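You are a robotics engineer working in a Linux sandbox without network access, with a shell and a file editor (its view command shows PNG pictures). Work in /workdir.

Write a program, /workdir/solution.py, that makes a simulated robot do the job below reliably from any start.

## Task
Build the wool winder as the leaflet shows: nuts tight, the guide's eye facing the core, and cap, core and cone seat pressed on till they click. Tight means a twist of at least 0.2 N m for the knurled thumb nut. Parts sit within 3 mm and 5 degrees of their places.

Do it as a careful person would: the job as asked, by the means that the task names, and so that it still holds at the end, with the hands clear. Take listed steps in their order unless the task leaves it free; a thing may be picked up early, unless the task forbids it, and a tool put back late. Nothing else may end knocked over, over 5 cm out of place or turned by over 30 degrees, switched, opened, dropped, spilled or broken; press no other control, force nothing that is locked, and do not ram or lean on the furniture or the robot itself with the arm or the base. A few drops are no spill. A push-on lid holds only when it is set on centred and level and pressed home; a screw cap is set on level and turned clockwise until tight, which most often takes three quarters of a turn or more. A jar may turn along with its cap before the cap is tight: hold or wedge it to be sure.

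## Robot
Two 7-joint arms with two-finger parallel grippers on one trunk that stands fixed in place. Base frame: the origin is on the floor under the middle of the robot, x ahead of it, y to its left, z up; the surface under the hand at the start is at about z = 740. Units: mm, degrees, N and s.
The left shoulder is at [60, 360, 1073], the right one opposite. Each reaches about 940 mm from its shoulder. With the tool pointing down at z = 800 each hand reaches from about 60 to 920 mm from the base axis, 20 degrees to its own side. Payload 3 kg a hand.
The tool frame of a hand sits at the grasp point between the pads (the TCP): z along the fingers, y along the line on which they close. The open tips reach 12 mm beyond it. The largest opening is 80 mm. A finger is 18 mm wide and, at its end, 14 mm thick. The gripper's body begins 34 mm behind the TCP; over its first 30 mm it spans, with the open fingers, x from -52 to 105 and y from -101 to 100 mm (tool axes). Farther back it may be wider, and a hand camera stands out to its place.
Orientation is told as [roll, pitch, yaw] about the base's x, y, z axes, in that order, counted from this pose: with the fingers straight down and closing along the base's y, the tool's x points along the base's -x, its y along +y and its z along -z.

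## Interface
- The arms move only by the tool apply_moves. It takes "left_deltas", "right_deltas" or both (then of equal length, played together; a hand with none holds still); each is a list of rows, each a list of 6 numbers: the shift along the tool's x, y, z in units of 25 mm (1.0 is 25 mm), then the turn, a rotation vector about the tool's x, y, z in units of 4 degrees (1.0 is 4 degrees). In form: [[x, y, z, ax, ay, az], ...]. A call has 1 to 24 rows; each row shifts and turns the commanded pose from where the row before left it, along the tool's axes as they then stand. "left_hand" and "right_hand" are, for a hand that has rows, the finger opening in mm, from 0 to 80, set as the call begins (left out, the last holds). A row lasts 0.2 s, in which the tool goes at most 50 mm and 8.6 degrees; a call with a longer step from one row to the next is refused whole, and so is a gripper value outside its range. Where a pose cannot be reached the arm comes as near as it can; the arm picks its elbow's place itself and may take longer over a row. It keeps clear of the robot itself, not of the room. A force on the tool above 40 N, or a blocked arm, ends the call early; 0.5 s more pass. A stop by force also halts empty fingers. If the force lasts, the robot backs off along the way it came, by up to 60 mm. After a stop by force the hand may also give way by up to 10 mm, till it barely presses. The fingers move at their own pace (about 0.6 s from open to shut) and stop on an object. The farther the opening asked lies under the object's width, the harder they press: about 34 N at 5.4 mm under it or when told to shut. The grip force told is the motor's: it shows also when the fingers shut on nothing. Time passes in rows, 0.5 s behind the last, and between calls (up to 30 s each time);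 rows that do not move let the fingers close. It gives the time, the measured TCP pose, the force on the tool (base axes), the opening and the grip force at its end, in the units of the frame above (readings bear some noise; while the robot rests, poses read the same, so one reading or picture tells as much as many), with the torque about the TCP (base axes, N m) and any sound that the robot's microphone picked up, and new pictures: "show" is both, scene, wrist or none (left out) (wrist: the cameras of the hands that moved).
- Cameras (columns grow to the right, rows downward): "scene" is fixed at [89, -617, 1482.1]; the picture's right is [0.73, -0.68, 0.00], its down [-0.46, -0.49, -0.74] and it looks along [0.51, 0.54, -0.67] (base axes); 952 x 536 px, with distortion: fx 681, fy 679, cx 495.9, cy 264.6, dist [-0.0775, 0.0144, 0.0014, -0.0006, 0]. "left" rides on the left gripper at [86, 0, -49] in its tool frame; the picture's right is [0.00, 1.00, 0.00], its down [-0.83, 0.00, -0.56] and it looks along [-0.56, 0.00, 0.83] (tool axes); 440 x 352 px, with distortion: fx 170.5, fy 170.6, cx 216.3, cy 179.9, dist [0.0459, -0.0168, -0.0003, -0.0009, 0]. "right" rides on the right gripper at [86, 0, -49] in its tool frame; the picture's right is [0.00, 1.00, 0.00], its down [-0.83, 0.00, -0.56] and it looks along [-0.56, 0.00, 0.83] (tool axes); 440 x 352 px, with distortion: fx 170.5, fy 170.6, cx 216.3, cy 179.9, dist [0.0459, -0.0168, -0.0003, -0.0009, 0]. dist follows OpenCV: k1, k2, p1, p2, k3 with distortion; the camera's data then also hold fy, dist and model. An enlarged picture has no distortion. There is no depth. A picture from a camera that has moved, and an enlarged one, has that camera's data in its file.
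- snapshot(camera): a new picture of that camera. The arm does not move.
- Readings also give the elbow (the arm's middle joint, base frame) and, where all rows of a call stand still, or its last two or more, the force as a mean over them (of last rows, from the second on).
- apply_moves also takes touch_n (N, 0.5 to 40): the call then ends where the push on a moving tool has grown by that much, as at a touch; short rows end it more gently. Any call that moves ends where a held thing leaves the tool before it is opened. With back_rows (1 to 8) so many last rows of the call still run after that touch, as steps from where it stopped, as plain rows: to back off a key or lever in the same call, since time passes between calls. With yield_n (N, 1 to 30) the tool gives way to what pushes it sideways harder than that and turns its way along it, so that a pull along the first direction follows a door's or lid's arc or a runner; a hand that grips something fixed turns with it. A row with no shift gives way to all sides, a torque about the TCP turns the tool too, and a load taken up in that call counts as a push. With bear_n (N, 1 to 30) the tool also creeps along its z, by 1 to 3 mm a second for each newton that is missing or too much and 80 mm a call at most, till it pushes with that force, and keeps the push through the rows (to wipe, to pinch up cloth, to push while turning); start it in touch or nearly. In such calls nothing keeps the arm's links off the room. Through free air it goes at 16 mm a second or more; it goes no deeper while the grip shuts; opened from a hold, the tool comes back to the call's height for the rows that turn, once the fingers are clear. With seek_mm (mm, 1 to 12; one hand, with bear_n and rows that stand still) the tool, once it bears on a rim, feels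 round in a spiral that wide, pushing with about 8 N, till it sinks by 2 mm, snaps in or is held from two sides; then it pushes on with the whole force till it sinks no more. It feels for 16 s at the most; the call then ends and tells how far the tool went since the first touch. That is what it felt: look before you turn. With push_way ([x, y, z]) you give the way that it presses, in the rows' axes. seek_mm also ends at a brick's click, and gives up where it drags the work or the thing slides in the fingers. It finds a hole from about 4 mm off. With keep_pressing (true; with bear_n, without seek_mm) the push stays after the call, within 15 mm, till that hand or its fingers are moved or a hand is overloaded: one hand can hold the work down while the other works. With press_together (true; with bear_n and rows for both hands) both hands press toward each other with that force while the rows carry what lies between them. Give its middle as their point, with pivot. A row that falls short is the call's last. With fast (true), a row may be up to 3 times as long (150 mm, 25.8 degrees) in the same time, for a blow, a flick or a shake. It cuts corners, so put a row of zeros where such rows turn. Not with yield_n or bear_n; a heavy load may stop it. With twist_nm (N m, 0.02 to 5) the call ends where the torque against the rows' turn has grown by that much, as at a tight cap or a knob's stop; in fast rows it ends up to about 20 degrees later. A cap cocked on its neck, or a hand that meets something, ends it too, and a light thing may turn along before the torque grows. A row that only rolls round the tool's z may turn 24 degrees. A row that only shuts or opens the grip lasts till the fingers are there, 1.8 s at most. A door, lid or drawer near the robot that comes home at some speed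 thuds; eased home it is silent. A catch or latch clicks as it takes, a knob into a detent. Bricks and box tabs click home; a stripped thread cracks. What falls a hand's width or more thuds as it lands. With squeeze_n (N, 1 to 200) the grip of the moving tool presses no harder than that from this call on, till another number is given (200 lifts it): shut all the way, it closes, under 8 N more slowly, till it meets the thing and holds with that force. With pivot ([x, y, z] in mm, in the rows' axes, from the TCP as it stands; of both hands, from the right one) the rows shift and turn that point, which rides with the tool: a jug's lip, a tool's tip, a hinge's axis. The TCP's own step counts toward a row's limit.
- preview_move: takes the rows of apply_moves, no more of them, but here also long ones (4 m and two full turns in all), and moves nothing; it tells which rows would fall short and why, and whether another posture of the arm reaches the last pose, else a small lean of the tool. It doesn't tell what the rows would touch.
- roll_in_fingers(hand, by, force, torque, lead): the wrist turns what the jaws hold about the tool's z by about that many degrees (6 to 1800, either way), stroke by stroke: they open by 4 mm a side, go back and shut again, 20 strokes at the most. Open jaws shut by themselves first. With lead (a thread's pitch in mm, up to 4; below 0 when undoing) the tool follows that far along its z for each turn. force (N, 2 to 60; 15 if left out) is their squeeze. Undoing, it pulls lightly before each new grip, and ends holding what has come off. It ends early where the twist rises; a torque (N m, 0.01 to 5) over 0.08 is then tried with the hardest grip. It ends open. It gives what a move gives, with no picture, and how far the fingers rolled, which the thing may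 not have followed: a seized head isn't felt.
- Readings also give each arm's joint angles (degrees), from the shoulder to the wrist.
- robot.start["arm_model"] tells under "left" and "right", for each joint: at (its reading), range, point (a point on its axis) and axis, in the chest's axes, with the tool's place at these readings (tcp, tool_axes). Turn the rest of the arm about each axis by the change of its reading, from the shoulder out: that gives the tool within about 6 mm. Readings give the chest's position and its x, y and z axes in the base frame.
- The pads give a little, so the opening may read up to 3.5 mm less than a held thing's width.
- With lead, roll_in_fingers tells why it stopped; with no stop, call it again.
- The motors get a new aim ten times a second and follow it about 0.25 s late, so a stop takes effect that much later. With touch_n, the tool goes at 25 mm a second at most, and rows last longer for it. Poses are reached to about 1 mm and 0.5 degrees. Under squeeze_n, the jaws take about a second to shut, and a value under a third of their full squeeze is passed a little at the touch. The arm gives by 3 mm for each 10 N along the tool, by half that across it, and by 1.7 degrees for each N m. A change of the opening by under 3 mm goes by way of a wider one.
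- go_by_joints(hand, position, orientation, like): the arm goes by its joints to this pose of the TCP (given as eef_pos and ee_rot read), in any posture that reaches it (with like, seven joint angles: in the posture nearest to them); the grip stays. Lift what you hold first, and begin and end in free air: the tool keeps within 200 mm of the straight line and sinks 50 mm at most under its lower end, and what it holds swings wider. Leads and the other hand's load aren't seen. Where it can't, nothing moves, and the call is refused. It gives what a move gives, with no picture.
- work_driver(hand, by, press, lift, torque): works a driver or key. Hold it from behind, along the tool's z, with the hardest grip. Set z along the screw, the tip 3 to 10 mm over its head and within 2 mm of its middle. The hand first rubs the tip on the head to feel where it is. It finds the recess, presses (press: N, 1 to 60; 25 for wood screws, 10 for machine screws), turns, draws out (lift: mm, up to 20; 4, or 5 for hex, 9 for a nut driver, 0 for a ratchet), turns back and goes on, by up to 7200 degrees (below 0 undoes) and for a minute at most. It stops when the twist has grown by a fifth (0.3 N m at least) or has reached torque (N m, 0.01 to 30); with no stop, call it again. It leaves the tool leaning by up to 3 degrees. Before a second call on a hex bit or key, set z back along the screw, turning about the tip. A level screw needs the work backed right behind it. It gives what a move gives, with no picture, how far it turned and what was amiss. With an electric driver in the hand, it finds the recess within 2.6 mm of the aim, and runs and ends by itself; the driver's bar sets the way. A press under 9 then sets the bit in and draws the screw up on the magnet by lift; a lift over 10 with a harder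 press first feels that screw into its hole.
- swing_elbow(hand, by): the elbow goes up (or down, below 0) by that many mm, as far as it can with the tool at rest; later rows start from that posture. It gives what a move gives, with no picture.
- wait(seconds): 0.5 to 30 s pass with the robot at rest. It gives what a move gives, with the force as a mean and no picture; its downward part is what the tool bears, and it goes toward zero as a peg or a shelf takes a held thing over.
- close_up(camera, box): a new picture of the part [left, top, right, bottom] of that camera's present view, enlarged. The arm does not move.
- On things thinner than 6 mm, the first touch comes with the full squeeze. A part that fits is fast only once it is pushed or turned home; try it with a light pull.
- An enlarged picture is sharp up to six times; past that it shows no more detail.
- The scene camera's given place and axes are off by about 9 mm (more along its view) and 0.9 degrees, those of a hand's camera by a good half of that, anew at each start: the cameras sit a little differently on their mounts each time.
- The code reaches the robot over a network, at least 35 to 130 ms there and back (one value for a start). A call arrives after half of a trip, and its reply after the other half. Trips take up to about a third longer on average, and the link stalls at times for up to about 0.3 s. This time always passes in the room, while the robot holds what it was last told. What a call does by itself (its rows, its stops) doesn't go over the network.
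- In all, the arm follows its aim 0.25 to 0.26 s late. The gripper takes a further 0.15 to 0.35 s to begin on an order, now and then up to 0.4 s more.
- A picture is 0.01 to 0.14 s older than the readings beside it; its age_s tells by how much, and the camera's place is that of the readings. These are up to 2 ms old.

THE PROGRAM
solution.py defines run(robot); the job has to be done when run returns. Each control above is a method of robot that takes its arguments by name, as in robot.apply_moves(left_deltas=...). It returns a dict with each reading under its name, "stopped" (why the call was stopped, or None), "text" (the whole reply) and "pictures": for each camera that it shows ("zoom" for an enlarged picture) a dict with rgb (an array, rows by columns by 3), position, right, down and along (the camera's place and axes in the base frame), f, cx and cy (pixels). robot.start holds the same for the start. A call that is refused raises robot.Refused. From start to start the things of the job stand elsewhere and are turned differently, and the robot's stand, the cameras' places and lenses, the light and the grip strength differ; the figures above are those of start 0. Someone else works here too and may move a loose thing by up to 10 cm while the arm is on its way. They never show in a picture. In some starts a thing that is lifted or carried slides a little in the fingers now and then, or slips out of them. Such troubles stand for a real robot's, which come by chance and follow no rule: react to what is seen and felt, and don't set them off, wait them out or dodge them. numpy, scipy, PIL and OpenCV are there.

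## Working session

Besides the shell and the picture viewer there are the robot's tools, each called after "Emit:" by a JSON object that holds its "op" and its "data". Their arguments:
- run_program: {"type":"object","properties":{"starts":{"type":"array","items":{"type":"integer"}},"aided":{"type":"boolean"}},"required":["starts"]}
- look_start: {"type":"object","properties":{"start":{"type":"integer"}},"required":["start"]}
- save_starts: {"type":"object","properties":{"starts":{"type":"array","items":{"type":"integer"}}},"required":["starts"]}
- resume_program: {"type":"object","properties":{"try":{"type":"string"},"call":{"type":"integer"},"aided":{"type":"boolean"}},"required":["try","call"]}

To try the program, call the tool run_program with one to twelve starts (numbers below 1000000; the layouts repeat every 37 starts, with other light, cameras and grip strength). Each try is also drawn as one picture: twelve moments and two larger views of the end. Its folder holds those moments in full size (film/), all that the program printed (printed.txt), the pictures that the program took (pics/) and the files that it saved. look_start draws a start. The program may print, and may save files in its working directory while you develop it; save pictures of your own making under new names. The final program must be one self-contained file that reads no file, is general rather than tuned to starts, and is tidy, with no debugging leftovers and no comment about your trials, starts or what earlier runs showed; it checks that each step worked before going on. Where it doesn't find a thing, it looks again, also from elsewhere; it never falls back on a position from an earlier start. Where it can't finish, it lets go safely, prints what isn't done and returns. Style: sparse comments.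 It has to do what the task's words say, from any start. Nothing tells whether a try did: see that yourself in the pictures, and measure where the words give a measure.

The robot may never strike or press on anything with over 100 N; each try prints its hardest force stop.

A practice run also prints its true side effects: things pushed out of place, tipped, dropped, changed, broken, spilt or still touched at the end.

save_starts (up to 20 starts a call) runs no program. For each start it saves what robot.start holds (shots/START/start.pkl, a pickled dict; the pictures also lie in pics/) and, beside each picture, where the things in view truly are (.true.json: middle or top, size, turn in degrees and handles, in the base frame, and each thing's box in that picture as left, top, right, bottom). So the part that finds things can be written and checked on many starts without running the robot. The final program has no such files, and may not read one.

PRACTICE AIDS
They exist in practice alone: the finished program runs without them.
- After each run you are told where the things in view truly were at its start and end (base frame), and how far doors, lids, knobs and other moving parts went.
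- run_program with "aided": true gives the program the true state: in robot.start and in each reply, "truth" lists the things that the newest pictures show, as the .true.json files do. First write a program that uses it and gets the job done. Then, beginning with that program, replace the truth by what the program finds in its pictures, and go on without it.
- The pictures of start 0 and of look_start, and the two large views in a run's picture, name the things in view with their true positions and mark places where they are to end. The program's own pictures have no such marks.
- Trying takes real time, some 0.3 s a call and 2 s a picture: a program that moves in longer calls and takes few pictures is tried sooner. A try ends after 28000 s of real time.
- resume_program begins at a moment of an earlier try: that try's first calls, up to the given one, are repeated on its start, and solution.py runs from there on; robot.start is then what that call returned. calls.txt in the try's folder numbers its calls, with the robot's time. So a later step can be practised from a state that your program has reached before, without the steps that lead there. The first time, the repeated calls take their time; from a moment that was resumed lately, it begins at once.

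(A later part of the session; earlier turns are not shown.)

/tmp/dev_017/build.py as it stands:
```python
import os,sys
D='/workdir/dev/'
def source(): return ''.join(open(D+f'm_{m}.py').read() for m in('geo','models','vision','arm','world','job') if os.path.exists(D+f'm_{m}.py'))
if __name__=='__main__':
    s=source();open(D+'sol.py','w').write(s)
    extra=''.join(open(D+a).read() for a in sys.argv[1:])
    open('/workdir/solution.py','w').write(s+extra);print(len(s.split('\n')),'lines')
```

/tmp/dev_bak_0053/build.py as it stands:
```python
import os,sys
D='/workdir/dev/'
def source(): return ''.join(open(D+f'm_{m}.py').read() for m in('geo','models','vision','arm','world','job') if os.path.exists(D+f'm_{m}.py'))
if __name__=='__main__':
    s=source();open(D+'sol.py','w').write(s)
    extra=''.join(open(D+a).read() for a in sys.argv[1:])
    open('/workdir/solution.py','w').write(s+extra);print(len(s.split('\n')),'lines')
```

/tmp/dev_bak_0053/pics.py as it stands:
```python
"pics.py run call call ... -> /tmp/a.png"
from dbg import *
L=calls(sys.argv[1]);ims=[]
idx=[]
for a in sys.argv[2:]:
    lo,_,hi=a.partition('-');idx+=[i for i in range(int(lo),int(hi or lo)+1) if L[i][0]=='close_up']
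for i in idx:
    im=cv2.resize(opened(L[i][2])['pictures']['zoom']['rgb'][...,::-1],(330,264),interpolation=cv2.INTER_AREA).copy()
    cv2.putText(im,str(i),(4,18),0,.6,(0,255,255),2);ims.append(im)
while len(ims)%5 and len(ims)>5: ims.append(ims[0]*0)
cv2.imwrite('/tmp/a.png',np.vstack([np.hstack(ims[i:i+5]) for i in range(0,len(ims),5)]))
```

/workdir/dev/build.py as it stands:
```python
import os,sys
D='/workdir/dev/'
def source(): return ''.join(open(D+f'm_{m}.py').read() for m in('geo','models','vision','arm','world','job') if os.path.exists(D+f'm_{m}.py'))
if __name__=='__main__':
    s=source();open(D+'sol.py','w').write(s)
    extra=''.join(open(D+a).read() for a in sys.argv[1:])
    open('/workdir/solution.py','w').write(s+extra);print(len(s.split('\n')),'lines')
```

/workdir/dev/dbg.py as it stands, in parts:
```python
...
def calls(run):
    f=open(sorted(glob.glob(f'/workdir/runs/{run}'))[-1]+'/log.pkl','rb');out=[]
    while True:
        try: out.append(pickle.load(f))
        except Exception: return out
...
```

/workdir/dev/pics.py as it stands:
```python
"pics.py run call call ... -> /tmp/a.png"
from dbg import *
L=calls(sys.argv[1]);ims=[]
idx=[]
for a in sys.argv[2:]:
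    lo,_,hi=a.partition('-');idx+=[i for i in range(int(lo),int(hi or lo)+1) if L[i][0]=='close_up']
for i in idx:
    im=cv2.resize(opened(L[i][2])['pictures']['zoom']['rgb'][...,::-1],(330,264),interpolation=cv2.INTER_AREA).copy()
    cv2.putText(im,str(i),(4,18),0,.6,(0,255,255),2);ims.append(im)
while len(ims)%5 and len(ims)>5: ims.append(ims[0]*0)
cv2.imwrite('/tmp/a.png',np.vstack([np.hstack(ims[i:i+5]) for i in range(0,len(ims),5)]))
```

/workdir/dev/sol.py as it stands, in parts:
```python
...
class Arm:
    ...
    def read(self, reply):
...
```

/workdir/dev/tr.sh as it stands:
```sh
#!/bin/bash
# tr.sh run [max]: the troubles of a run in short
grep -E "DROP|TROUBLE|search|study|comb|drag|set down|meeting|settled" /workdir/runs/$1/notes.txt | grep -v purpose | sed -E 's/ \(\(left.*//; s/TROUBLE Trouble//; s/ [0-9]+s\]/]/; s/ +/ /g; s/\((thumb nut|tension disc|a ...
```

Emit:
{"op": "run_program", "data": {"starts": [48,56,74,77,79,81,83,87,90,92], "aided": true}}

```text
start 48: the program ran to its end; ended at 2092 s after 1133 calls; force stops 0; side effects: none; picture: runs/027_start48/film.png
truly, at the start (base frame, mm): large white gear middle [503.0, 470.0, 762.0], turned -135.0 degrees; yellow gear middle [484.0, 355.0, 751.0], turned -30.0 degrees; small orange gear middle [807.0, 532.0, 762.0], turned 59.0 degrees; black spacer middle [605.0, 428.0, 752.0], turned 141.0 degrees; black spacer middle [592.0, 549.0, 752.0], turned 12.0 degrees; gear cover middle [787.0, 369.0, 757.0], turned -89.0 degrees; red crank middle [454.0, 78.0, 764.0], turned -92.0 degrees; black platter middle [808.0, -348.0, 760.0], turned 110.0 degrees; yarn guide middle [688.0, -234.0, 807.0], turned -25.0 degrees; white tension disc middle [727.0, 28.0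, 744.0], turned 82.0 degrees; white tension disc middle [536.0, -165.0, 744.0], turned 8.0 degrees; tension spring middle [517.0, -238.0, 749.0], turned -141.0 degrees; black axle cap middle [722.0, 159.0, 748.0], turned 87.0 degrees; teal core middle [646.0, -352.0, 781.0], turned -118.0 degrees; knurled thumb nut middle [486.0, -123.0, 748.0], turned 63.0 degrees; knurled thumb nut middle [752.0, 208.0, 748.0], turned 160.0 degrees
truly, at the end (base frame, mm): large white gear middle [622.0, 201.0, 776.0], turned -158.0 degrees; yellow gear middle [622.0, 140.0, 765.0], turned -52.0 degrees; small orange gear middle [622.0, 104.0, 776.0], turned 28.0 degrees; black spacer middle [622.0, 255.0, 764.0], turned -104.0 degrees; black spacer middle [622.0, 50.0, 764.0], turned -33.0 degrees; gear cover middle [621.0, 152.0, 780.0], turned -90.0 degrees; red crank middle [623.0, 221.0, 815.0], turned -94.0 degrees; black platter middle [622.0, 104.0, 806.0], turned -28.0 degrees; yarn guide middle [552.0, 104.0, 811.0], turned 90.0 degrees; white tension disc middle [557.0, 15.0, 768.0], turned -121.0 degrees; white tension disc middle [557.0, 15.0, 777.0], turned 35.0 degrees; tension spring middle [557.0, 14.0, 791.0], turned 164.0 degrees; black axle cap middle [622.0, 201.0, 819.0], turned 102.0 degrees; teal core middle [622.0, 104.0, 848.0], turned -73.0 degrees; knurled thumb nut middle [622.0, 255.0, 791.0], turned 149.0 degrees; knurled thumb nut middle [622.0, 50.0, 791.0], turned 80.0 degrees
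cpu 248 s, clock 2092 s

start 56: the program ran to its end; ended at 2038 s after 1134 calls; force stops 0; side effects: none; picture: runs/027_start56/film.png
truly, at the start (base frame, mm): large white gear middle [546.0, 357.0, 762.0], turned 170.0 degrees; yellow gear middle [592.0, 458.0, 751.0], turned -6.0 degrees; small orange gear middle [775.0, 165.0, 762.0], turned -137.0 degrees; black spacer middle [353.0, 136.0, 752.0], turned -16.0 degrees; black spacer middle [461.0, 250.0, 752.0], turned -73.0 degrees; gear cover middle [752.0, 396.0, 757.0], turned -98.0 degrees; red crank middle [605.0, -297.0, 764.0], turned -158.0 degrees; black platter middle [419.0, -46.0, 760.0], turned -12.0 degrees; yarn guide middle [754.0, -212.0, 807.0], turned 11.0 degrees; white tension disc middle [864.0, -232.0, 744.0], turned 96.0 degrees; white tension disc middle [642.0, -420.0, 744.0], turned -4.0 degrees; tension spring middle [646.0, -171.0, 749.0], turned 46.0 degrees; black axle cap middle [773.0, 40.0, 748.0], turned -34.0 degrees; teal core middle [570.0, -193.0, 781.0], turned -64.0 degrees; knurled thumb nut middle [472.0, 49.0, 748.0], turned -131.0 degrees; knurled thumb nut middle [764.0, 99.0, 748.0], turned 94.0 degrees
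truly, at the end (base frame, mm): large white gear middle [622.0, 150.0, 776.0], turned 150.0 degrees; yellow gear middle [622.0, 90.0, 765.0], turned -9.0 degrees; small orange gear middle [622.0, 54.0, 776.0], turned -177.0 degrees; black spacer middle [622.0, 0.0, 764.0], turned -16.0 degrees; black spacer middle [622.0, 205.0, 764.0], turned -72.0 degrees; gear cover middle [621.0, 103.0, 780.0], turned -90.0 degrees; red crank middle [622.0, 171.0, 815.0], turned -90.0 degrees; black platter middle [622.0, 54.0, 806.0], turned 3.0 degrees; yarn guide middle [552.0, 53.0, 811.0], turned 90.0 degrees; white tension disc middle [556.0, -35.0, 768.0], turned 143.0 degrees; white tension disc middle [556.0, -35.0, 777.0], turned 41.0 degrees; tension spring middle [556.0, -36.0, 791.0], turned 44.0 degrees; black axle cap middle [622.0, 150.0, 819.0], turned -53.0 degrees; teal core middle [623.0, 54.0, 848.0], turned -48.0 degrees; knurled thumb nut middle [622.0, 205.0, 791.0], turned -143.0 degrees; knurled thumb nut middle [622.0, 0.0, 791.0], turned 53.0 degrees
cpu 174 s, clock 2038 s

start 74: the program ran to its end; ended at 1218 s after 747 calls; force stops 1, the hardest at 40 N; side effects: none; picture: runs/027_start74/film.png
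truly, at the start (base frame, mm): large white gear middle [430.0, 245.0, 762.0], turned -146.0 degrees; yellow gear middle [503.0, 477.0, 751.0], turned -173.0 degrees; small orange gear middle [550.0, 392.0, 762.0], turned 109.0 degrees; black spacer middle [791.0, 124.0, 752.0], turned 10.0 degrees; black spacer middle [890.0, 301.0, 752.0], turned 110.0 degrees; gear cover middle [706.0, 398.0, 757.0], turned -85.0 degrees; red crank middle [758.0, -74.0, 764.0], turned 139.0 degrees; black platter middle [901.0, -265.0, 760.0], turned 169.0 degrees; yarn guide middle [757.0, -300.0, 807.0], turned 0.0 degrees; white tension disc middle [653.0, -179.0, 744.0], turned 98.0 degrees; white tension disc middle [492.0, -204.0, 744.0], turned 118.0 degrees; tension spring middle [845.0, -305.0, 749.0], turned 80.0 degrees; black axle cap middle [681.0, -277.0, 748.0], turned 93.0 degrees; teal core middle [526.0, -337.0, 781.0], turned -83.0 degrees; knurled thumb nut middle [760.0, 74.0, 748.0], turned -101.0 degrees; knurled thumb nut middle [579.0, 310.0, 748.0], turned 135.0 degrees
truly, at the end (base frame, mm): large white gear middle [622.0, 151.0, 776.0], turned -149.0 degrees; yellow gear middle [622.0, 90.0, 765.0], turned 143.0 degrees; small orange gear middle [622.0, 54.0, 776.0], turned 60.0 degrees; black spacer middle [622.0, 205.0, 764.0], turned -51.0 degrees; black spacer middle [622.0, 0.0, 764.0], turned 36.0 degrees; gear cover middle [622.0, 102.0, 780.0], turned -90.0 degrees; red crank middle [621.0, 171.0, 815.0], turned -89.0 degrees; black platter middle [622.0, 54.0, 806.0], turned -60.0 degrees; yarn guide middle [552.0, 54.0, 811.0], turned 90.0 degrees; white tension disc middle [557.0, -35.0, 768.0], turned 114.0 degrees; white tension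 disc middle [557.0, -35.0, 777.0], turned 133.0 degrees; tension spring middle [558.0, -35.0, 791.0], turned 91.0 degrees; black axle cap middle [622.0, 151.0, 819.0], turned 122.0 degrees; teal core middle [622.0, 54.0, 848.0], turned -54.0 degrees; knurled thumb nut middle [557.0, -35.0, 808.0], turned -136.0 degrees; knurled thumb nut middle [622.0, 0.0, 791.0], turned 79.0 degrees
cpu 59 s, clock 1218 s

start 77: the program ran to its end; ended at 1020 s after 649 calls; force stops 0; side effects: none; picture: runs/027_start77/film.png
truly, at the start (base frame, mm): large white gear middle [744.0, 240.0, 762.0], turned 151.0 degrees; yellow gear middle [546.0, 447.0, 751.0], turned -30.0 degrees; small orange gear middle [603.0, 521.0, 762.0], turned 108.0 degrees; black spacer middle [680.0, 405.0, 752.0], turned -13.0 degrees; black spacer middle [608.0, 474.0, 752.0], turned -73.0 degrees; gear cover middle [767.0, 439.0, 757.0], turned -92.0 degrees; red crank middle [613.0, -21.0, 773.0], turned -144.0 degrees; black platter middle [469.0, -110.0, 760.0], turned 140.0 degrees; yarn guide middle [761.0, -176.0, 807.0], turned -2.0 degrees; white tension disc middle [545.0, -100.0, 744.0], turned 67.0 degrees; white tension disc middle [419.0, -6.0, 744.0], turned 141.0 degrees; tension spring middle [721.0, 15.0, 749.0], turned 134.0 degrees; black axle cap middle [617.0, -83.0, 748.0], turned 5.0 degrees; teal core middle [450.0, 65.0, 781.0], turned -66.0 degrees; knurled thumb nut middle [414.0, 279.0, 748.0], turned 30.0 degrees; knurled thumb nut middle [626.0, 419.0, 748.0], turned -29.0 degrees
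truly, at the end (base frame, mm): large white gear middle [622.0, 250.0, 776.0], turned 150.0 degrees; yellow gear middle [622.0, 190.0, 765.0], turned -52.0 degrees; small orange gear middle [622.0, 154.0, 776.0], turned 89.0 degrees; black spacer middle [622.0, 305.0, 764.0], turned -36.0 degrees; black spacer middle [622.0, 100.0, 764.0], turned -100.0 degrees; gear cover middle [621.0, 203.0, 780.0], turned -90.0 degrees; red crank middle [622.0, 271.0, 815.0], turned -90.0 degrees; black platter middle [622.0, 153.0, 806.0], turned 149.0 degrees; yarn guide middle [552.0, 153.0, 811.0], turned 90.0 degrees; white tension disc middle [557.0, 65.0, 777.0], turned 82.0 degrees; white tension disc middle [557.0, 65.0, 768.0], turned 154.0 degrees; tension spring middle [558.0, 66.0, 791.0], turned 134.0 degrees; black axle cap middle [622.0, 250.0, 819.0], turned -14.0 degrees; teal core middle [622.0, 153.0, 848.0], turned -151.0 degrees; knurled thumb nut middle [622.0, 100.0, 791.0], turned -13.0 degrees; knurled thumb nut middle [557.0, 65.0, 808.0], turned -86.0 degrees
cpu 57 s, clock 1020 s

start 79: the program ran to its end; ended at 919 s after 565 calls; force stops 0; side effects: none; picture: runs/027_start79/film.png
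truly, at the start (base frame, mm): large white gear middle [403.0, 129.0, 762.0], turned 176.0 degrees; yellow gear middle [416.0, 274.0, 751.0], turned 36.0 degrees; small orange gear middle [579.0, 311.0, 762.0], turned -90.0 degrees; black spacer middle [620.0, 443.0, 752.0], turned 108.0 degrees; black spacer middle [495.0, 394.0, 752.0], turned -128.0 degrees; gear cover middle [774.0, 325.0, 757.0], turned -88.0 degrees; red crank middle [516.0, -260.0, 764.0], turned -28.0 degrees; black platter middle [428.0, -292.0, 760.0], turned 99.0 degrees; yarn guide middle [674.0, -379.0, 807.0], turned -1.0 degrees; white tension disc middle [611.0, -193.0, 744.0], turned -148.0 degrees; white tension disc middle [782.0, -309.0, 744.0], turned -67.0 degrees; tension spring middle [762.0, -45.0, 749.0], turned 2.0 degrees; black axle cap middle [537.0, -181.0, 748.0], turned 1.0 degrees; teal core middle [401.0, -194.0, 781.0], turned 112.0 degrees; knurled thumb nut middle [481.0, 189.0, 748.0], turned 63.0 degrees; knurled thumb nut middle [468.0, 44.0, 748.0], turned 135.0 degrees
truly, at the end (base frame, mm): large white gear middle [622.0, 151.0, 776.0], turned 165.0 degrees; yellow gear middle [622.0, 90.0, 765.0], turned 30.0 degrees; small orange gear middle [622.0, 53.0, 776.0], turned -106.0 degrees; black spacer middle [622.0, 0.0, 764.0], turned 65.0 degrees; black spacer middle [622.0, 205.0, 764.0], turned -143.0 degrees; gear cover middle [623.0, 102.0, 780.0], turned -90.0 degrees; black platter middle [622.0, 53.0, 806.0], turned 134.0 degrees; yarn guide middle [552.0, 53.0, 811.0], turned 90.0 degrees; white tension disc middle [557.0, -34.0, 777.0], turned -134.0 degrees; white tension disc middle [557.0, -35.0, 768.0], turned -37.0 degrees; tension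 spring middle [556.0, -36.0, 791.0], turned 16.0 degrees; black axle cap middle [622.0, 150.0, 819.0], turned 15.0 degrees; teal core middle [622.0, 53.0, 848.0], turned 128.0 degrees; knurled thumb nut middle [557.0, -35.0, 808.0], turned 23.0 degrees; knurled thumb nut middle [622.0, 205.0, 791.0], turned 127.0 degrees; knurled thumb nut middle [622.0, 0.0, 791.0], turned 37.0 degrees
cpu 29 s, clock 919 s

start 81: the program ran to its end; ended at 1069 s after 648 calls; force stops 0; side effects: none; picture: runs/027_start81/film.png
truly, at the start (base frame, mm): large white gear middle [524.0, 405.0, 762.0], turned 164.0 degrees; yellow gear middle [810.0, 432.0, 751.0], turned -40.0 degrees; small orange gear middle [750.0, 89.0, 762.0], turned -172.0 degrees; black spacer middle [672.0, 184.0, 752.0], turned 9.0 degrees; black spacer middle [457.0, 184.0, 752.0], turned -65.0 degrees; gear cover middle [760.0, 247.0, 757.0], turned -88.0 degrees; red crank middle [666.0, -290.0, 757.0], turned 69.0 degrees; black platter middle [482.0, -117.0, 760.0], turned -78.0 degrees; yarn guide middle [741.0, -422.0, 807.0], turned -1.0 degrees; white tension disc middle [888.0, -324.0, 744.0], turned -121.0 degrees; white tension disc middle [804.0, -417.0, 744.0], turned 176.0 degrees; tension spring middle [811.0, -334.0, 749.0], turned 135.0 degrees; black axle cap middle [465.0, -265.0, 748.0], turned -40.0 degrees; teal core middle [610.0, -310.0, 781.0], turned 97.0 degrees; knurled thumb nut middle [686.0, 279.0, 748.0], turned 20.0 degrees; knurled thumb nut middle [475.0, -36.0, 748.0], turned -146.0 degrees
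truly, at the end (base frame, mm): large white gear middle [622.0, 50.0, 776.0], turned 148.0 degrees; yellow gear middle [622.0, -10.0, 765.0], turned -80.0 degrees; small orange gear middle [622.0, -46.0, 776.0], turned 175.0 degrees; black spacer middle [622.0, 105.0, 764.0], turned 3.0 degrees; black spacer middle [622.0, -100.0, 764.0], turned -80.0 degrees; gear cover middle [622.0, 3.0, 780.0], turned -90.0 degrees; red crank middle [623.0, 71.0, 815.0], turned -92.0 degrees; black platter middle [622.0, -46.0, 806.0], turned -65.0 degrees; yarn guide middle [552.0, -46.0, 811.0], turned 90.0 degrees; white tension disc middle [557.0, -134.0, 768.0], turned -106.0 degrees; white tension disc middle [557.0, -135.0, 777.0], turned -154.0 degrees; tension spring middle [558.0, -135.0, 791.0], turned 131.0 degrees; teal core middle [622.0, -46.0, 848.0], turned 126.0 degrees; knurled thumb nut middle [557.0, -135.0, 808.0], turned -48.0 degrees; knurled thumb nut middle [622.0, 105.0, 791.0], turned -75.0 degrees; knurled thumb nut middle [622.0, -100.0, 791.0], turned -61.0 degrees
cpu 47 s, clock 1069 s

start 83: the program ran to its end; ended at 364 s after 191 calls; force stops 0; side effects: none; picture: runs/027_start83/film.png
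truly, at the start (base frame, mm): large white gear middle [411.0, 55.0, 762.0], turned 104.0 degrees; yellow gear middle [398.0, 155.0, 751.0], turned -176.0 degrees; small orange gear middle [533.0, 416.0, 762.0], turned 5.0 degrees; black spacer middle [485.0, 331.0, 752.0], turned -157.0 degrees; black spacer middle [877.0, 225.0, 752.0], turned -103.0 degrees; gear cover middle [742.0, 321.0, 757.0], turned -93.0 degrees; red crank middle [490.0, -203.0, 764.0], turned -130.0 degrees; black platter middle [589.0, -325.0, 760.0], turned -87.0 degrees; yarn guide middle [761.0, -358.0, 807.0], turned -6.0 degrees; white tension disc middle [495.0, 16.0, 744.0], turned -130.0 degrees; white tension disc middle [397.0, -70.0, 744.0], turned -54.0 degrees; tension spring middle [714.0, -248.0, 749.0], turned -1.0 degrees; black axle cap middle [484.0, -96.0, 748.0], turned -44.0 degrees; teal core middle [742.0, -145.0, 781.0], turned -111.0 degrees; knurled thumb nut middle [743.0, 14.0, 748.0], turned -148.0 degrees; knurled thumb nut middle [737.0, -80.0, 748.0], turned 2.0 degrees
truly, at the end (base frame, mm): large white gear middle [741.0, 158.0, 761.0], turned -63.0 degrees; yellow gear middle [398.0, 155.0, 751.0], turned -176.0 degrees; small orange gear middle [533.0, 416.0, 762.0], turned 5.0 degrees; black spacer middle [485.0, 331.0, 752.0], turned -157.0 degrees; black spacer middle [877.0, 225.0, 752.0], turned -103.0 degrees; gear cover middle [742.0, 322.0, 757.0], turned -93.0 degrees; red crank middle [490.0, -203.0, 764.0], turned -130.0 degrees; black platter middle [589.0, -325.0, 760.0], turned -87.0 degrees; yarn guide middle [761.0, -358.0, 807.0], turned -6.0 degrees; white tension disc middle [495.0, 16.0, 744.0], turned -130.0 degrees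; white tension disc middle [397.0, -70.0, 744.0], turned -54.0 degrees; tension spring middle [714.0, -248.0, 749.0], turned -1.0 degrees; black axle cap middle [484.0, -96.0, 748.0], turned -44.0 degrees; teal core middle [742.0, -145.0, 781.0], turned -111.0 degrees; knurled thumb nut middle [743.0, 14.0, 748.0], turned -148.0 degrees; knurled thumb nut middle [737.0, -80.0, 748.0], turned 2.0 degrees
Stopped: too many steps. Not done: white gear, yellow gear, orange gear, spacer, spacer, gear cover, thumb nut, thumb nut, crank, platter, axle cap, core, tension disc, tension disc, tension spring, thumb nut, cone seat, yarn guide
cpu 89 s, clock 364 s

start 87: the program ran to its end; ended at 1101 s after 640 calls; force stops 1, the hardest at 40 N; side effects: none; picture: runs/027_start87/film.png
truly, at the start (base frame, mm): large white gear middle [647.0, 482.0, 762.0], turned 22.0 degrees; yellow gear middle [531.0, 327.0, 751.0], turned -14.0 degrees; small orange gear middle [529.0, 176.0, 762.0], turned 129.0 degrees; black spacer middle [824.0, 246.0, 752.0], turned -162.0 degrees; black spacer middle [756.0, -16.0, 752.0], turned -154.0 degrees; gear cover middle [751.0, 273.0, 757.0], turned -94.0 degrees; red crank middle [703.0, -143.0, 764.0], turned -34.0 degrees; black platter middle [632.0, -325.0, 760.0], turned -80.0 degrees; yarn guide middle [790.0, -410.0, 807.0], turned 8.0 degrees; white tension disc middle [709.0, 14.0, 744.0], turned -114.0 degrees; white tension disc middle [702.0, -464.0, 744.0], turned -165.0 degrees; tension spring middle [705.0, -32.0, 749.0], turned -97.0 degrees; black axle cap middle [693.0, -336.0, 748.0], turned 47.0 degrees; teal core middle [448.0, -148.0, 781.0], turned -39.0 degrees; knurled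 thumb nut middle [488.0, -32.0, 748.0], turned 153.0 degrees; knurled thumb nut middle [762.0, 29.0, 748.0], turned -45.0 degrees
truly, at the end (base frame, mm): large white gear middle [622.0, 51.0, 776.0], turned -15.0 degrees; yellow gear middle [622.0, -10.0, 765.0], turned -46.0 degrees; small orange gear middle [622.0, -46.0, 776.0], turned 106.0 degrees; black spacer middle [622.0, -100.0, 764.0], turned 170.0 degrees; black spacer middle [622.0, 105.0, 764.0], turned -137.0 degrees; gear cover middle [623.0, 3.0, 780.0], turned -90.0 degrees; red crank middle [618.0, 70.0, 815.0], turned -79.0 degrees; black platter middle [623.0, -46.0, 806.0], turned -74.0 degrees; yarn guide middle [552.0, -46.0, 811.0], turned 90.0 degrees; white tension disc middle [557.0, -135.0, 768.0], turned -114.0 degrees; white tension disc middle [557.0, -135.0, 777.0], turned -133.0 degrees; tension spring middle [556.0, -136.0, 791.0], turned -98.0 degrees; black axle cap middle [622.0, 50.0, 819.0], turned 76.0 degrees; teal core middle [623.0, -46.0, 848.0], turned -39.0 degrees; knurled thumb nut middle [622.0, 105.0, 791.0], turned 145.0 degrees; knurled thumb nut middle [622.0, -100.0, 791.0], turned -92.0 degrees
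cpu 67 s, clock 1101 s

start 90: the program ran to its end; ended at 1278 s after 721 calls; force stops 0; side effects: none; picture: runs/027_start90/film.png
truly, at the start (base frame, mm): large white gear middle [530.0, 310.0, 762.0], turned -96.0 degrees; yellow gear middle [624.0, 292.0, 751.0], turned -16.0 degrees; small orange gear middle [494.0, 526.0, 762.0], turned -25.0 degrees; black spacer middle [740.0, 44.0, 752.0], turned -106.0 degrees; black spacer middle [484.0, 435.0, 752.0], turned 61.0 degrees; gear cover middle [720.0, 301.0, 757.0], turned -79.0 degrees; red crank middle [586.0, -214.0, 764.0], turned -78.0 degrees; black platter middle [380.0, -236.0, 760.0], turned -118.0 degrees; yarn guide middle [725.0, -286.0, 807.0], turned -8.0 degrees; white tension disc middle [704.0, -400.0, 744.0], turned -122.0 degrees; white tension disc middle [842.0, -259.0, 744.0], turned 136.0 degrees; tension spring middle [457.0, -64.0, 749.0], turned -49.0 degrees; black axle cap middle [774.0, 145.0, 748.0], turned -129.0 degrees; teal core middle [474.0, -292.0, 781.0], turned -33.0 degrees; knurled thumb nut middle [443.0, 17.0, 748.0], turned 136.0 degrees; knurled thumb nut middle [649.0, -169.0, 748.0], turned 24.0 degrees
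truly, at the end (base frame, mm): large white gear middle [622.0, 150.0, 776.0], turned -98.0 degrees; yellow gear middle [622.0, 90.0, 765.0], turned -87.0 degrees; small orange gear middle [622.0, 54.0, 776.0], turned -47.0 degrees; black spacer middle [622.0, 205.0, 764.0], turned -89.0 degrees; black spacer middle [622.0, 0.0, 764.0], turned 16.0 degrees; gear cover middle [622.0, 102.0, 780.0], turned -90.0 degrees; red crank middle [624.0, 171.0, 815.0], turned -96.0 degrees; black platter middle [622.0, 54.0, 806.0], turned -107.0 degrees; yarn guide middle [552.0, 54.0, 811.0], turned 90.0 degrees; white tension disc middle [557.0, -35.0, 777.0], turned -91.0 degrees; white tension disc middle [557.0, -34.0, 768.0], turned 178.0 degrees; tension spring middle [557.0, -35.0, 791.0], turned -49.0 degrees; black axle cap middle [622.0, 151.0, 819.0], turned -143.0 degrees; teal core middle [622.0, 54.0, 848.0], turned -3.0 degrees; knurled thumb nut middle [622.0, 0.0, 791.0], turned 15.0 degrees; knurled thumb nut middle [557.0, -35.0, 808.0], turned 90.0 degrees
cpu 45 s, clock 1278 s

start 92: the program ran to its end; ended at 1573 s after 889 calls; force stops 0; side effects: none; picture: runs/027_start92/film.png
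truly, at the start (base frame, mm): large white gear middle [439.0, 252.0, 762.0], turned 66.0 degrees; yellow gear middle [613.0, 272.0, 751.0], turned 134.0 degrees; small orange gear middle [710.0, 65.0, 762.0], turned 24.0 degrees; black spacer middle [895.0, 277.0, 752.0], turned -132.0 degrees; black spacer middle [525.0, 375.0, 752.0], turned -123.0 degrees; gear cover middle [760.0, 283.0, 757.0], turned -88.0 degrees; red crank middle [651.0, -321.0, 764.0], turned -164.0 degrees; black platter middle [359.0, -378.0, 760.0], turned -150.0 degrees; yarn guide middle [793.0, -421.0, 807.0], turned 0.0 degrees; white tension disc middle [728.0, -98.0, 744.0], turned 45.0 degrees; white tension disc middle [787.0, -192.0, 744.0], turned -65.0 degrees; tension spring middle [733.0, -148.0, 749.0], turned 37.0 degrees; black axle cap middle [701.0, 10.0, 748.0], turned 68.0 degrees; teal core middle [677.0, -437.0, 781.0], turned 146.0 degrees; knurled thumb nut middle [750.0, 2.0, 748.0], turned 33.0 degrees; knurled thumb nut middle [798.0, -53.0, 748.0], turned -169.0 degrees
truly, at the end (base frame, mm): large white gear middle [622.0, 51.0, 776.0], turned 60.0 degrees; yellow gear middle [622.0, -10.0, 765.0], turned -52.0 degrees; small orange gear middle [622.0, -46.0, 776.0], turned 26.0 degrees; black spacer middle [623.0, -100.0, 764.0], turned 176.0 degrees; black spacer middle [622.0, 105.0, 764.0], turned 80.0 degrees; gear cover middle [623.0, 2.0, 780.0], turned -90.0 degrees; red crank middle [632.0, 68.0, 815.0], turned -120.0 degrees; black platter middle [622.0, -46.0, 806.0], turned -94.0 degrees; yarn guide middle [552.0, -46.0, 811.0], turned 90.0 degrees; white tension disc middle [558.0, -135.0, 768.0], turned 45.0 degrees; white tension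 disc middle [557.0, -135.0, 777.0], turned -50.0 degrees; tension spring middle [556.0, -136.0, 791.0], turned 36.0 degrees; black axle cap middle [622.0, 51.0, 819.0], turned 72.0 degrees; teal core middle [622.0, -46.0, 848.0], turned 178.0 degrees; knurled thumb nut middle [622.0, 105.0, 791.0], turned 11.0 degrees; knurled thumb nut middle [622.0, -100.0, 791.0], turned 162.0 degrees
cpu 91 s, clock 1572 s
```

```bash
cd /workdir/dev; export OMP_NUM_THREADS=1 OPENBLAS_NUM_THREADS=1; python build.py hook.py; ./tr.sh 027_start83 30; for s in 74 87 92; do echo "## $s"; ./tr.sh 027_start$s 32; done
```

```text
2398 lines
[35] study (0.6) [ 490.9 -204.3 762.3] [0.2 0.3 0.9]
[44] DROP white gear [549.1 124.0 787.9] [-23.1 -72.4 47.6]
s0 [51] study ((white gear 0.6)) [506.9 121.4 769.5] [-0.2 0.0 0.9]
[61] TROUBLE Slipped('the white gear left the fingers')
s0 [69] study ((white gear 0.5)) [740.3 158.2 760.9 ] [ 0.3 -0.6 -0.6]
[69] ('the white gear could not be taken')
s0 [79] study ((white gear 0.4) (white gear 0.4) (white gear 0.3)) [740.5 157.5 761.0] [ 0.3 -0.6 -0.6]
[79] ('the white gear could not be taken')
s0 [107] study ((white gear 0.3) (white gear 0.3) (white gear 0.4)) [741.1 156.6 760.8 ] [ 0.3 -0.6 -0.6]
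[107] ('the white gear could not be taken')
s0 [118] study ((white gear 0.4) (white gear 0.4) (white gear 0.4)) [737.8 161.4 763.8] [ 0.2 -0.7 -0.6]
[118] ('the white gear could not be taken')
s0 [130] study ((white gear 0.4) (white gear 0.5) (white gear 0.3)) [741.9 157.6 758.5] [ 0.3 -0.6 -0.6]
[131] ('the white gear could not be taken')
s0 [141] study ((white gear 0.4) (white gear 0.4) (white gear 0.2)) [740.4 158.0 761.2 ] [ 0.3 -0.6 -0.6]
[141] ('the white gear could not be taken')
s0 [152] study ((white gear 0.4) (white gear 0.4) (white gear 0.4)) [737.3 161.3 763.1] [ 0.2 -0.6 -0.7]
[152] ('the white gear could not be taken')
s0 [162] study ((white gear 0.4) (white gear 0.5)) [741.9 157.5 758.9] [ 0.3 -0.6 -0.6]
[162] ('the white gear could not be taken')
s0 [177] study ((white gear 0.3) (white gear 0.3) (white gear 0.3)) [741.4 162.0 762.7] [ 0.4 -0.5 -0.6]
## 74
[35] study (0.7) [756.4 -74.4 763.6] [ 0.2 -0.2 0.9]
[87] DROP spacer [628.0 182.4 831.6] [-31.8 5.5 91.7]
s0 [95] comb spacer 0.7 [630.4 181.4 776.4] [-0.0 0.0 1. ] (2.0 2.0 2.0)
[118] study (0.2 0.2 0.8) [ 844.0 -305.1 748.8] [ 0.0 -0.0 1. ]
[163] settled 0.2 
[240] DROP thumb nut [706.1 46.2 776.2] [104.2 83.8 36.4]
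s0 [335] meeting [ 430. -100. 825.6] [-0.0 0.9 -0.3] [-0.2 0.3 0.9] [424.0 27.9 850.7] [-0.0 -0.9 -0.3] [-0.3 0.3 -0.8]
[343] DROP platter [595.0 73.1 832.4] [ 77.5 -27.2 92.6]
s0 [351] comb platter 0.2 [546.9 14.4 771.1 ] [-0.7 0.0 -0.6] (2.0 2.0 2.0)
[358] study (0.5) [558.9 2.7 772.2] [-0.0 -0.7 -0.6]
[383] meeting [500. 0. 837.4] [ 0. 0.8 -0.5 ] [-0. 0.5 0.8] [500. 69.9 873.4] [ 0. -0.8 -0.5 ] [-0. -0.5 0.8]
[397] set down platter 0.0 [419.6 19.8 760.7]
[406] meeting [430. 100. 854.1] [-0.1 -0.9 -0.1 ] [-0.4 -0.0 0.8] [429.1 -26.7 853.6 ] [-0.1 0.9 -0.1 ] [-0.7 -0.1 -0.6]
[407] TROUBLE Blocked('the right arm did not get through')
[417] set down platter -0.4 [401.1 240.8 760.2]
[426] meeting [430. 100. 853.7] [-0.1 -0.9 -0.1 ] [-0.4 -0.0 0.8] [428.8 -27.5 853.6 ] [-0.1 0.9 -0.1 ] [-0.7 -0.1 -0.6]
[486] DROP tension disc [577.4 -16.3 836.8] [166.9 -44.7 97.0]
s0 [495] comb tension disc 0.8 [576.8 -13.0 756.6] [-0.0 -0. 1. ] (2.0 2.0 2.0)
[528] TROUBLE Slipped('the tension spring left the fingers')
s0 [534] study (0.3 0.3 0.6) [ 817.1 -313.9 744.5] [-0.9 -0.3 0.0]
[544] TROUBLE Slipped('the tension spring left the fingers')
s0 [550] study (0.2 0.1 0.6) [ 494.1 -197.2 746.5] [-0.9 -0.0 0.1]
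[566] set down tension spring -4.1 [ 400.3 -120.0 745.8]
[575] study (0.6) [ 401.4 -121.3 749.4] [-0.0 0.0 1. ]
## 87
[35] study (0.7) [ 703.2 -143.1 763.6] [-0.3 0.2 0.9]
[44] DROP white gear [655.6 143.2 834.4] [-92.2 33.9 94.4]
s0 [50] study ((white gear 0.7)) [654.6 178.7 761.7] [-0. -0. 1.]
[132] settled 0.0 
[293] meeting [500. 100. 872.4] [-0.0 0.9 -0.1] [-0.8 0.0 0.5] [499.1 227.5 871.8] [-0.0 -0.9 -0.1] [-0.0 0.1 -0.9]
[301] DROP platter [592.7 2.3 831.4 ] [ 48.5 -29.0 91.4]
s0 [308] comb platter 0.5 [557.4 38.8 772.8] [ 0. -0.0 1. ] (2.1 2.0 2.0)
[315] meeting [ 430. -100. 866.9] [-0.0 -0.9 -0.1] [-0.7 0.1 -0.6 ] [ 429.8 -226.0 866.5] [-0.0 0.9 -0.1] [-0.6 -0.1 -0.7]
[386] DROP tension disc [ 602.8 -183.8 807.7] [234.8 -19.0 67.9]
s0 [394] comb tension disc 0.3 [ 646.3 -106.1 795.7] [ 1. 0.0 -0.0] (2.0 2.0 2.0)
[396] ('the tension disc could not be taken')
s0 [403] comb tension disc 0.3 [ 646.1 -105.0 796.8] [ 1. -0. -0.0] (2.0 2.0 2.0)
[410] drag tension disc right [ 625.8 -239.5 749.1] [ 31.8 -31.8 0. ]
[415] ('the tension disc could not be taken')
s0 [432] set down tension disc 0.4 [439.9 -59.5 745.0]
[442] DROP tension disc [485.1 -96.5 809.0] [ 147.4 -136.6 69.1]
s0 
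## 92
[35] study (0.7) [ 650.0 -320.7 763.5] [0.3 0.1 0.9]
[59] DROP yellow gear [694.2 25.9 811.3] [24.2 71.9 71.2 ]
s0 [65] study (0.5) [685.5 102.1 751.9] [-0.0 -0. -1. ]
[72] meeting [ 430. -100. 863.4] [ 0. -1. -0.] [-0.8 -0. -0.5 ] [ 430.4 -166.4 863.7] [0. 1. 0.] [-0.5 -0. 0.8]
[86] set down yellow gear -1.4 [421.0 -20.1 749.5]
[110] study ((orange gear 0.7)) [714.6 58.3 762.4] [-0. 0. 1.]
[131] TROUBLE Slipped('the spacer left the fingers')
s0 [140] comb spacer 0.5 [596.7 123.0 760.2] [0. 1. 0.] (2.0 2.0 2.0)
[144] ('the spacer could not be taken')
s0 [152] comb spacer 0.2 [548.3 64.9 759.3] [-0.9 -0.1 -0. ] (2.0 2.0 2.0)
[162] study (0.8 0.3 0.4) [555.9 284.1 753.3] [-0. -0. 1.]
[168] TROUBLE Slipped('the spacer left the fingers')
s0 [176] comb spacer 0.5 [549.4 88.6 759.4] [-1. 0.0 -0.0] (2.0 2.0 2.0)
[180] ('the spacer could not be taken')
s0 [190] comb spacer 0.6 [550.6 39.6 759.0] [-1. 0. 0.0] (2.0 2.0 2.0)
[194] ('the spacer could not be taken')
s0 [201] comb spacer 0.3 [554.2 16.6 760.0] [ 0. -1. -0.0] (2.0 2.0 2.0)
[214] DROP spacer [616.0 81.7 821.8 ] [-31.6 -6.1 81.6]
s0 [222] comb spacer 0.5 [549.6 36.7 759.6] [-1. -0. 0.] (2.0 2.0 2.0)
[226] ('the spacer could not be taken')
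s0 [233] comb spacer 0.4 [553.2 16.4 759.2] [ 0.1 -0.9 -0.0] (2.0 2.0 2.0)
[236] TROUBLE Blocked('the right arm did not get through')
[246] study (0.6 0.2 0.4) [577.3 150.7 750.8] [-0.9 0.2 -0.2]
[266] set down spacer 0.2 [459.6 159.1 749.7]
[273] study (0.7) [460.0 157.5 748.7] [-1. 0.0 -0.0]
[286] set down spacer 1.1 [399.7 80.1 755.0]
[295] study (0.7) [396.3 82.1 753.6] [0.0 0. 1. ]
[303] DROP spacer [487.2 101.2 772.9] [ -51.2 -134.9 32.7]
s0 [311] study (0.8 0.3 0.3) [445.1 97.8 748.3] [ 0.8 0.4 -0.0]
[324] set down spacer 0.8 [440.0 100.7 754.7]
[333] study (0.8) [438.6 104.4 753.6] [ 0.0 -0. 1. ]
[380] settled 0.6 
```

```bash
cd /workdir/dev; export OMP_NUM_THREADS=1 OPENBLAS_NUM_THREADS=1; python pics.py 027_start83 40-75; python - <<'E'
from dbg import *
for run in ('027_start74','027_start87','026_start47','026_start55'):
    L=calls(run);N=open(f'/workdir/runs/{run}/notes.txt').read().split('\n')
    for i,(n,k,r) in enumerate(L):
        s=r.get('stopped') or ''
        if s and 'as much as was asked' not in s and 'torque' not in s and 'twist' not in s and ('40' in s or 'force' in s):
            print(run,i,{a:(len(b) if 'deltas' in a else b) for a,b in k.items()},s[:150],r['left_eef_pos'],r['right_eef_pos'],[l[:110] for l in N if l.startswith('[') and int(l[1:].split()[0])<i][-2:])
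E
```

```text
027_start74 407 {'right_deltas': 14, 'right_hand': 80.0} stopped in row 12 (right hand): the force on the tool passed its limit at 40 N (the readings are from after the stop) (hand on the other arm); the com [420.4, 21.4, 774.4] [428.3, -81.8, 887.9] ['[404 685s]   shut 22.1 error [ 0.4  -0.02 -0.24] force [ 0.1  0.9 -1. ]', '[406 685s] meeting [430.  100.  854.1] [-0.1  -0.99 -0.1 ] [-0.47 -0.04  0.88] [429.18 -26.72 853.6 ] [-0.1   ']
027_start87 414 {'right_deltas': 10, 'bear_n': 6} stopped in row 3 (right hand): the force on the tool passed its limit at 40 N (the readings are from after the stop); the commanded pose is now the me [429.1, 480.0, 1029.7] [633.0, -247.7, 761.2] ['[410 759s] examine tension disc ((thumb nut 0.91) (tension disc 0.96)) [0.3  0.41 0.07]', '[410 759s] drag tension disc right [ 625.81 -239.5   749.12] [ 31.82 -31.82   0.  ]']
026_start47 47 {'left_deltas': 19, 'touch_n': 7.0} stopped in row 19 (left hand): the force on the tool passed its limit at 40 N (the readings are from after the stop); the commanded pose is now the me [622.9, 100.1, 785.9] [431.7, -481.9, 1030.4] ['[43 86s]   load (0.51 0.43) [ 0.04  0.52 -0.14] [0.07 0.36 0.44]', '[43 86s]   base shift True [-0.29 -0.16 -0.  ]']
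026_start47 867 {'left_deltas': 2, 'bear_n': 8, 'seek_mm': 4} stopped in row 2 (left hand): the force on the tool passed its limit at 40 N (the readings are from after the stop); the commanded pose is now the mea [557.2, -83.0, 780.7] [431.2, -481.4, 1029.1] ['[862 1299s]   base shift True [ 0.08  1.03 -0.  ]', '[866 1304s]   lowered 25.22 force [-0.4  0.4  0.1] off [ 0.03 -0.58]']
026_start55 531 {'right_deltas': 2, 'bear_n': 8, 'seek_mm': 4} stopped in row 2 (right hand): the force on the tool passed its limit at 40 N (the readings are from after the stop); the commanded pose is now the me [428.5, 479.2, 1030.6] [557.1, -135.4, 780.9] ['[527 1016s]   base shift True [ 0.08  0.38 -0.  ]', '[530 1020s]   lowered 25.24 force [ 1.6  3.1 -0.7] off [-0.12 -0.46]']
```

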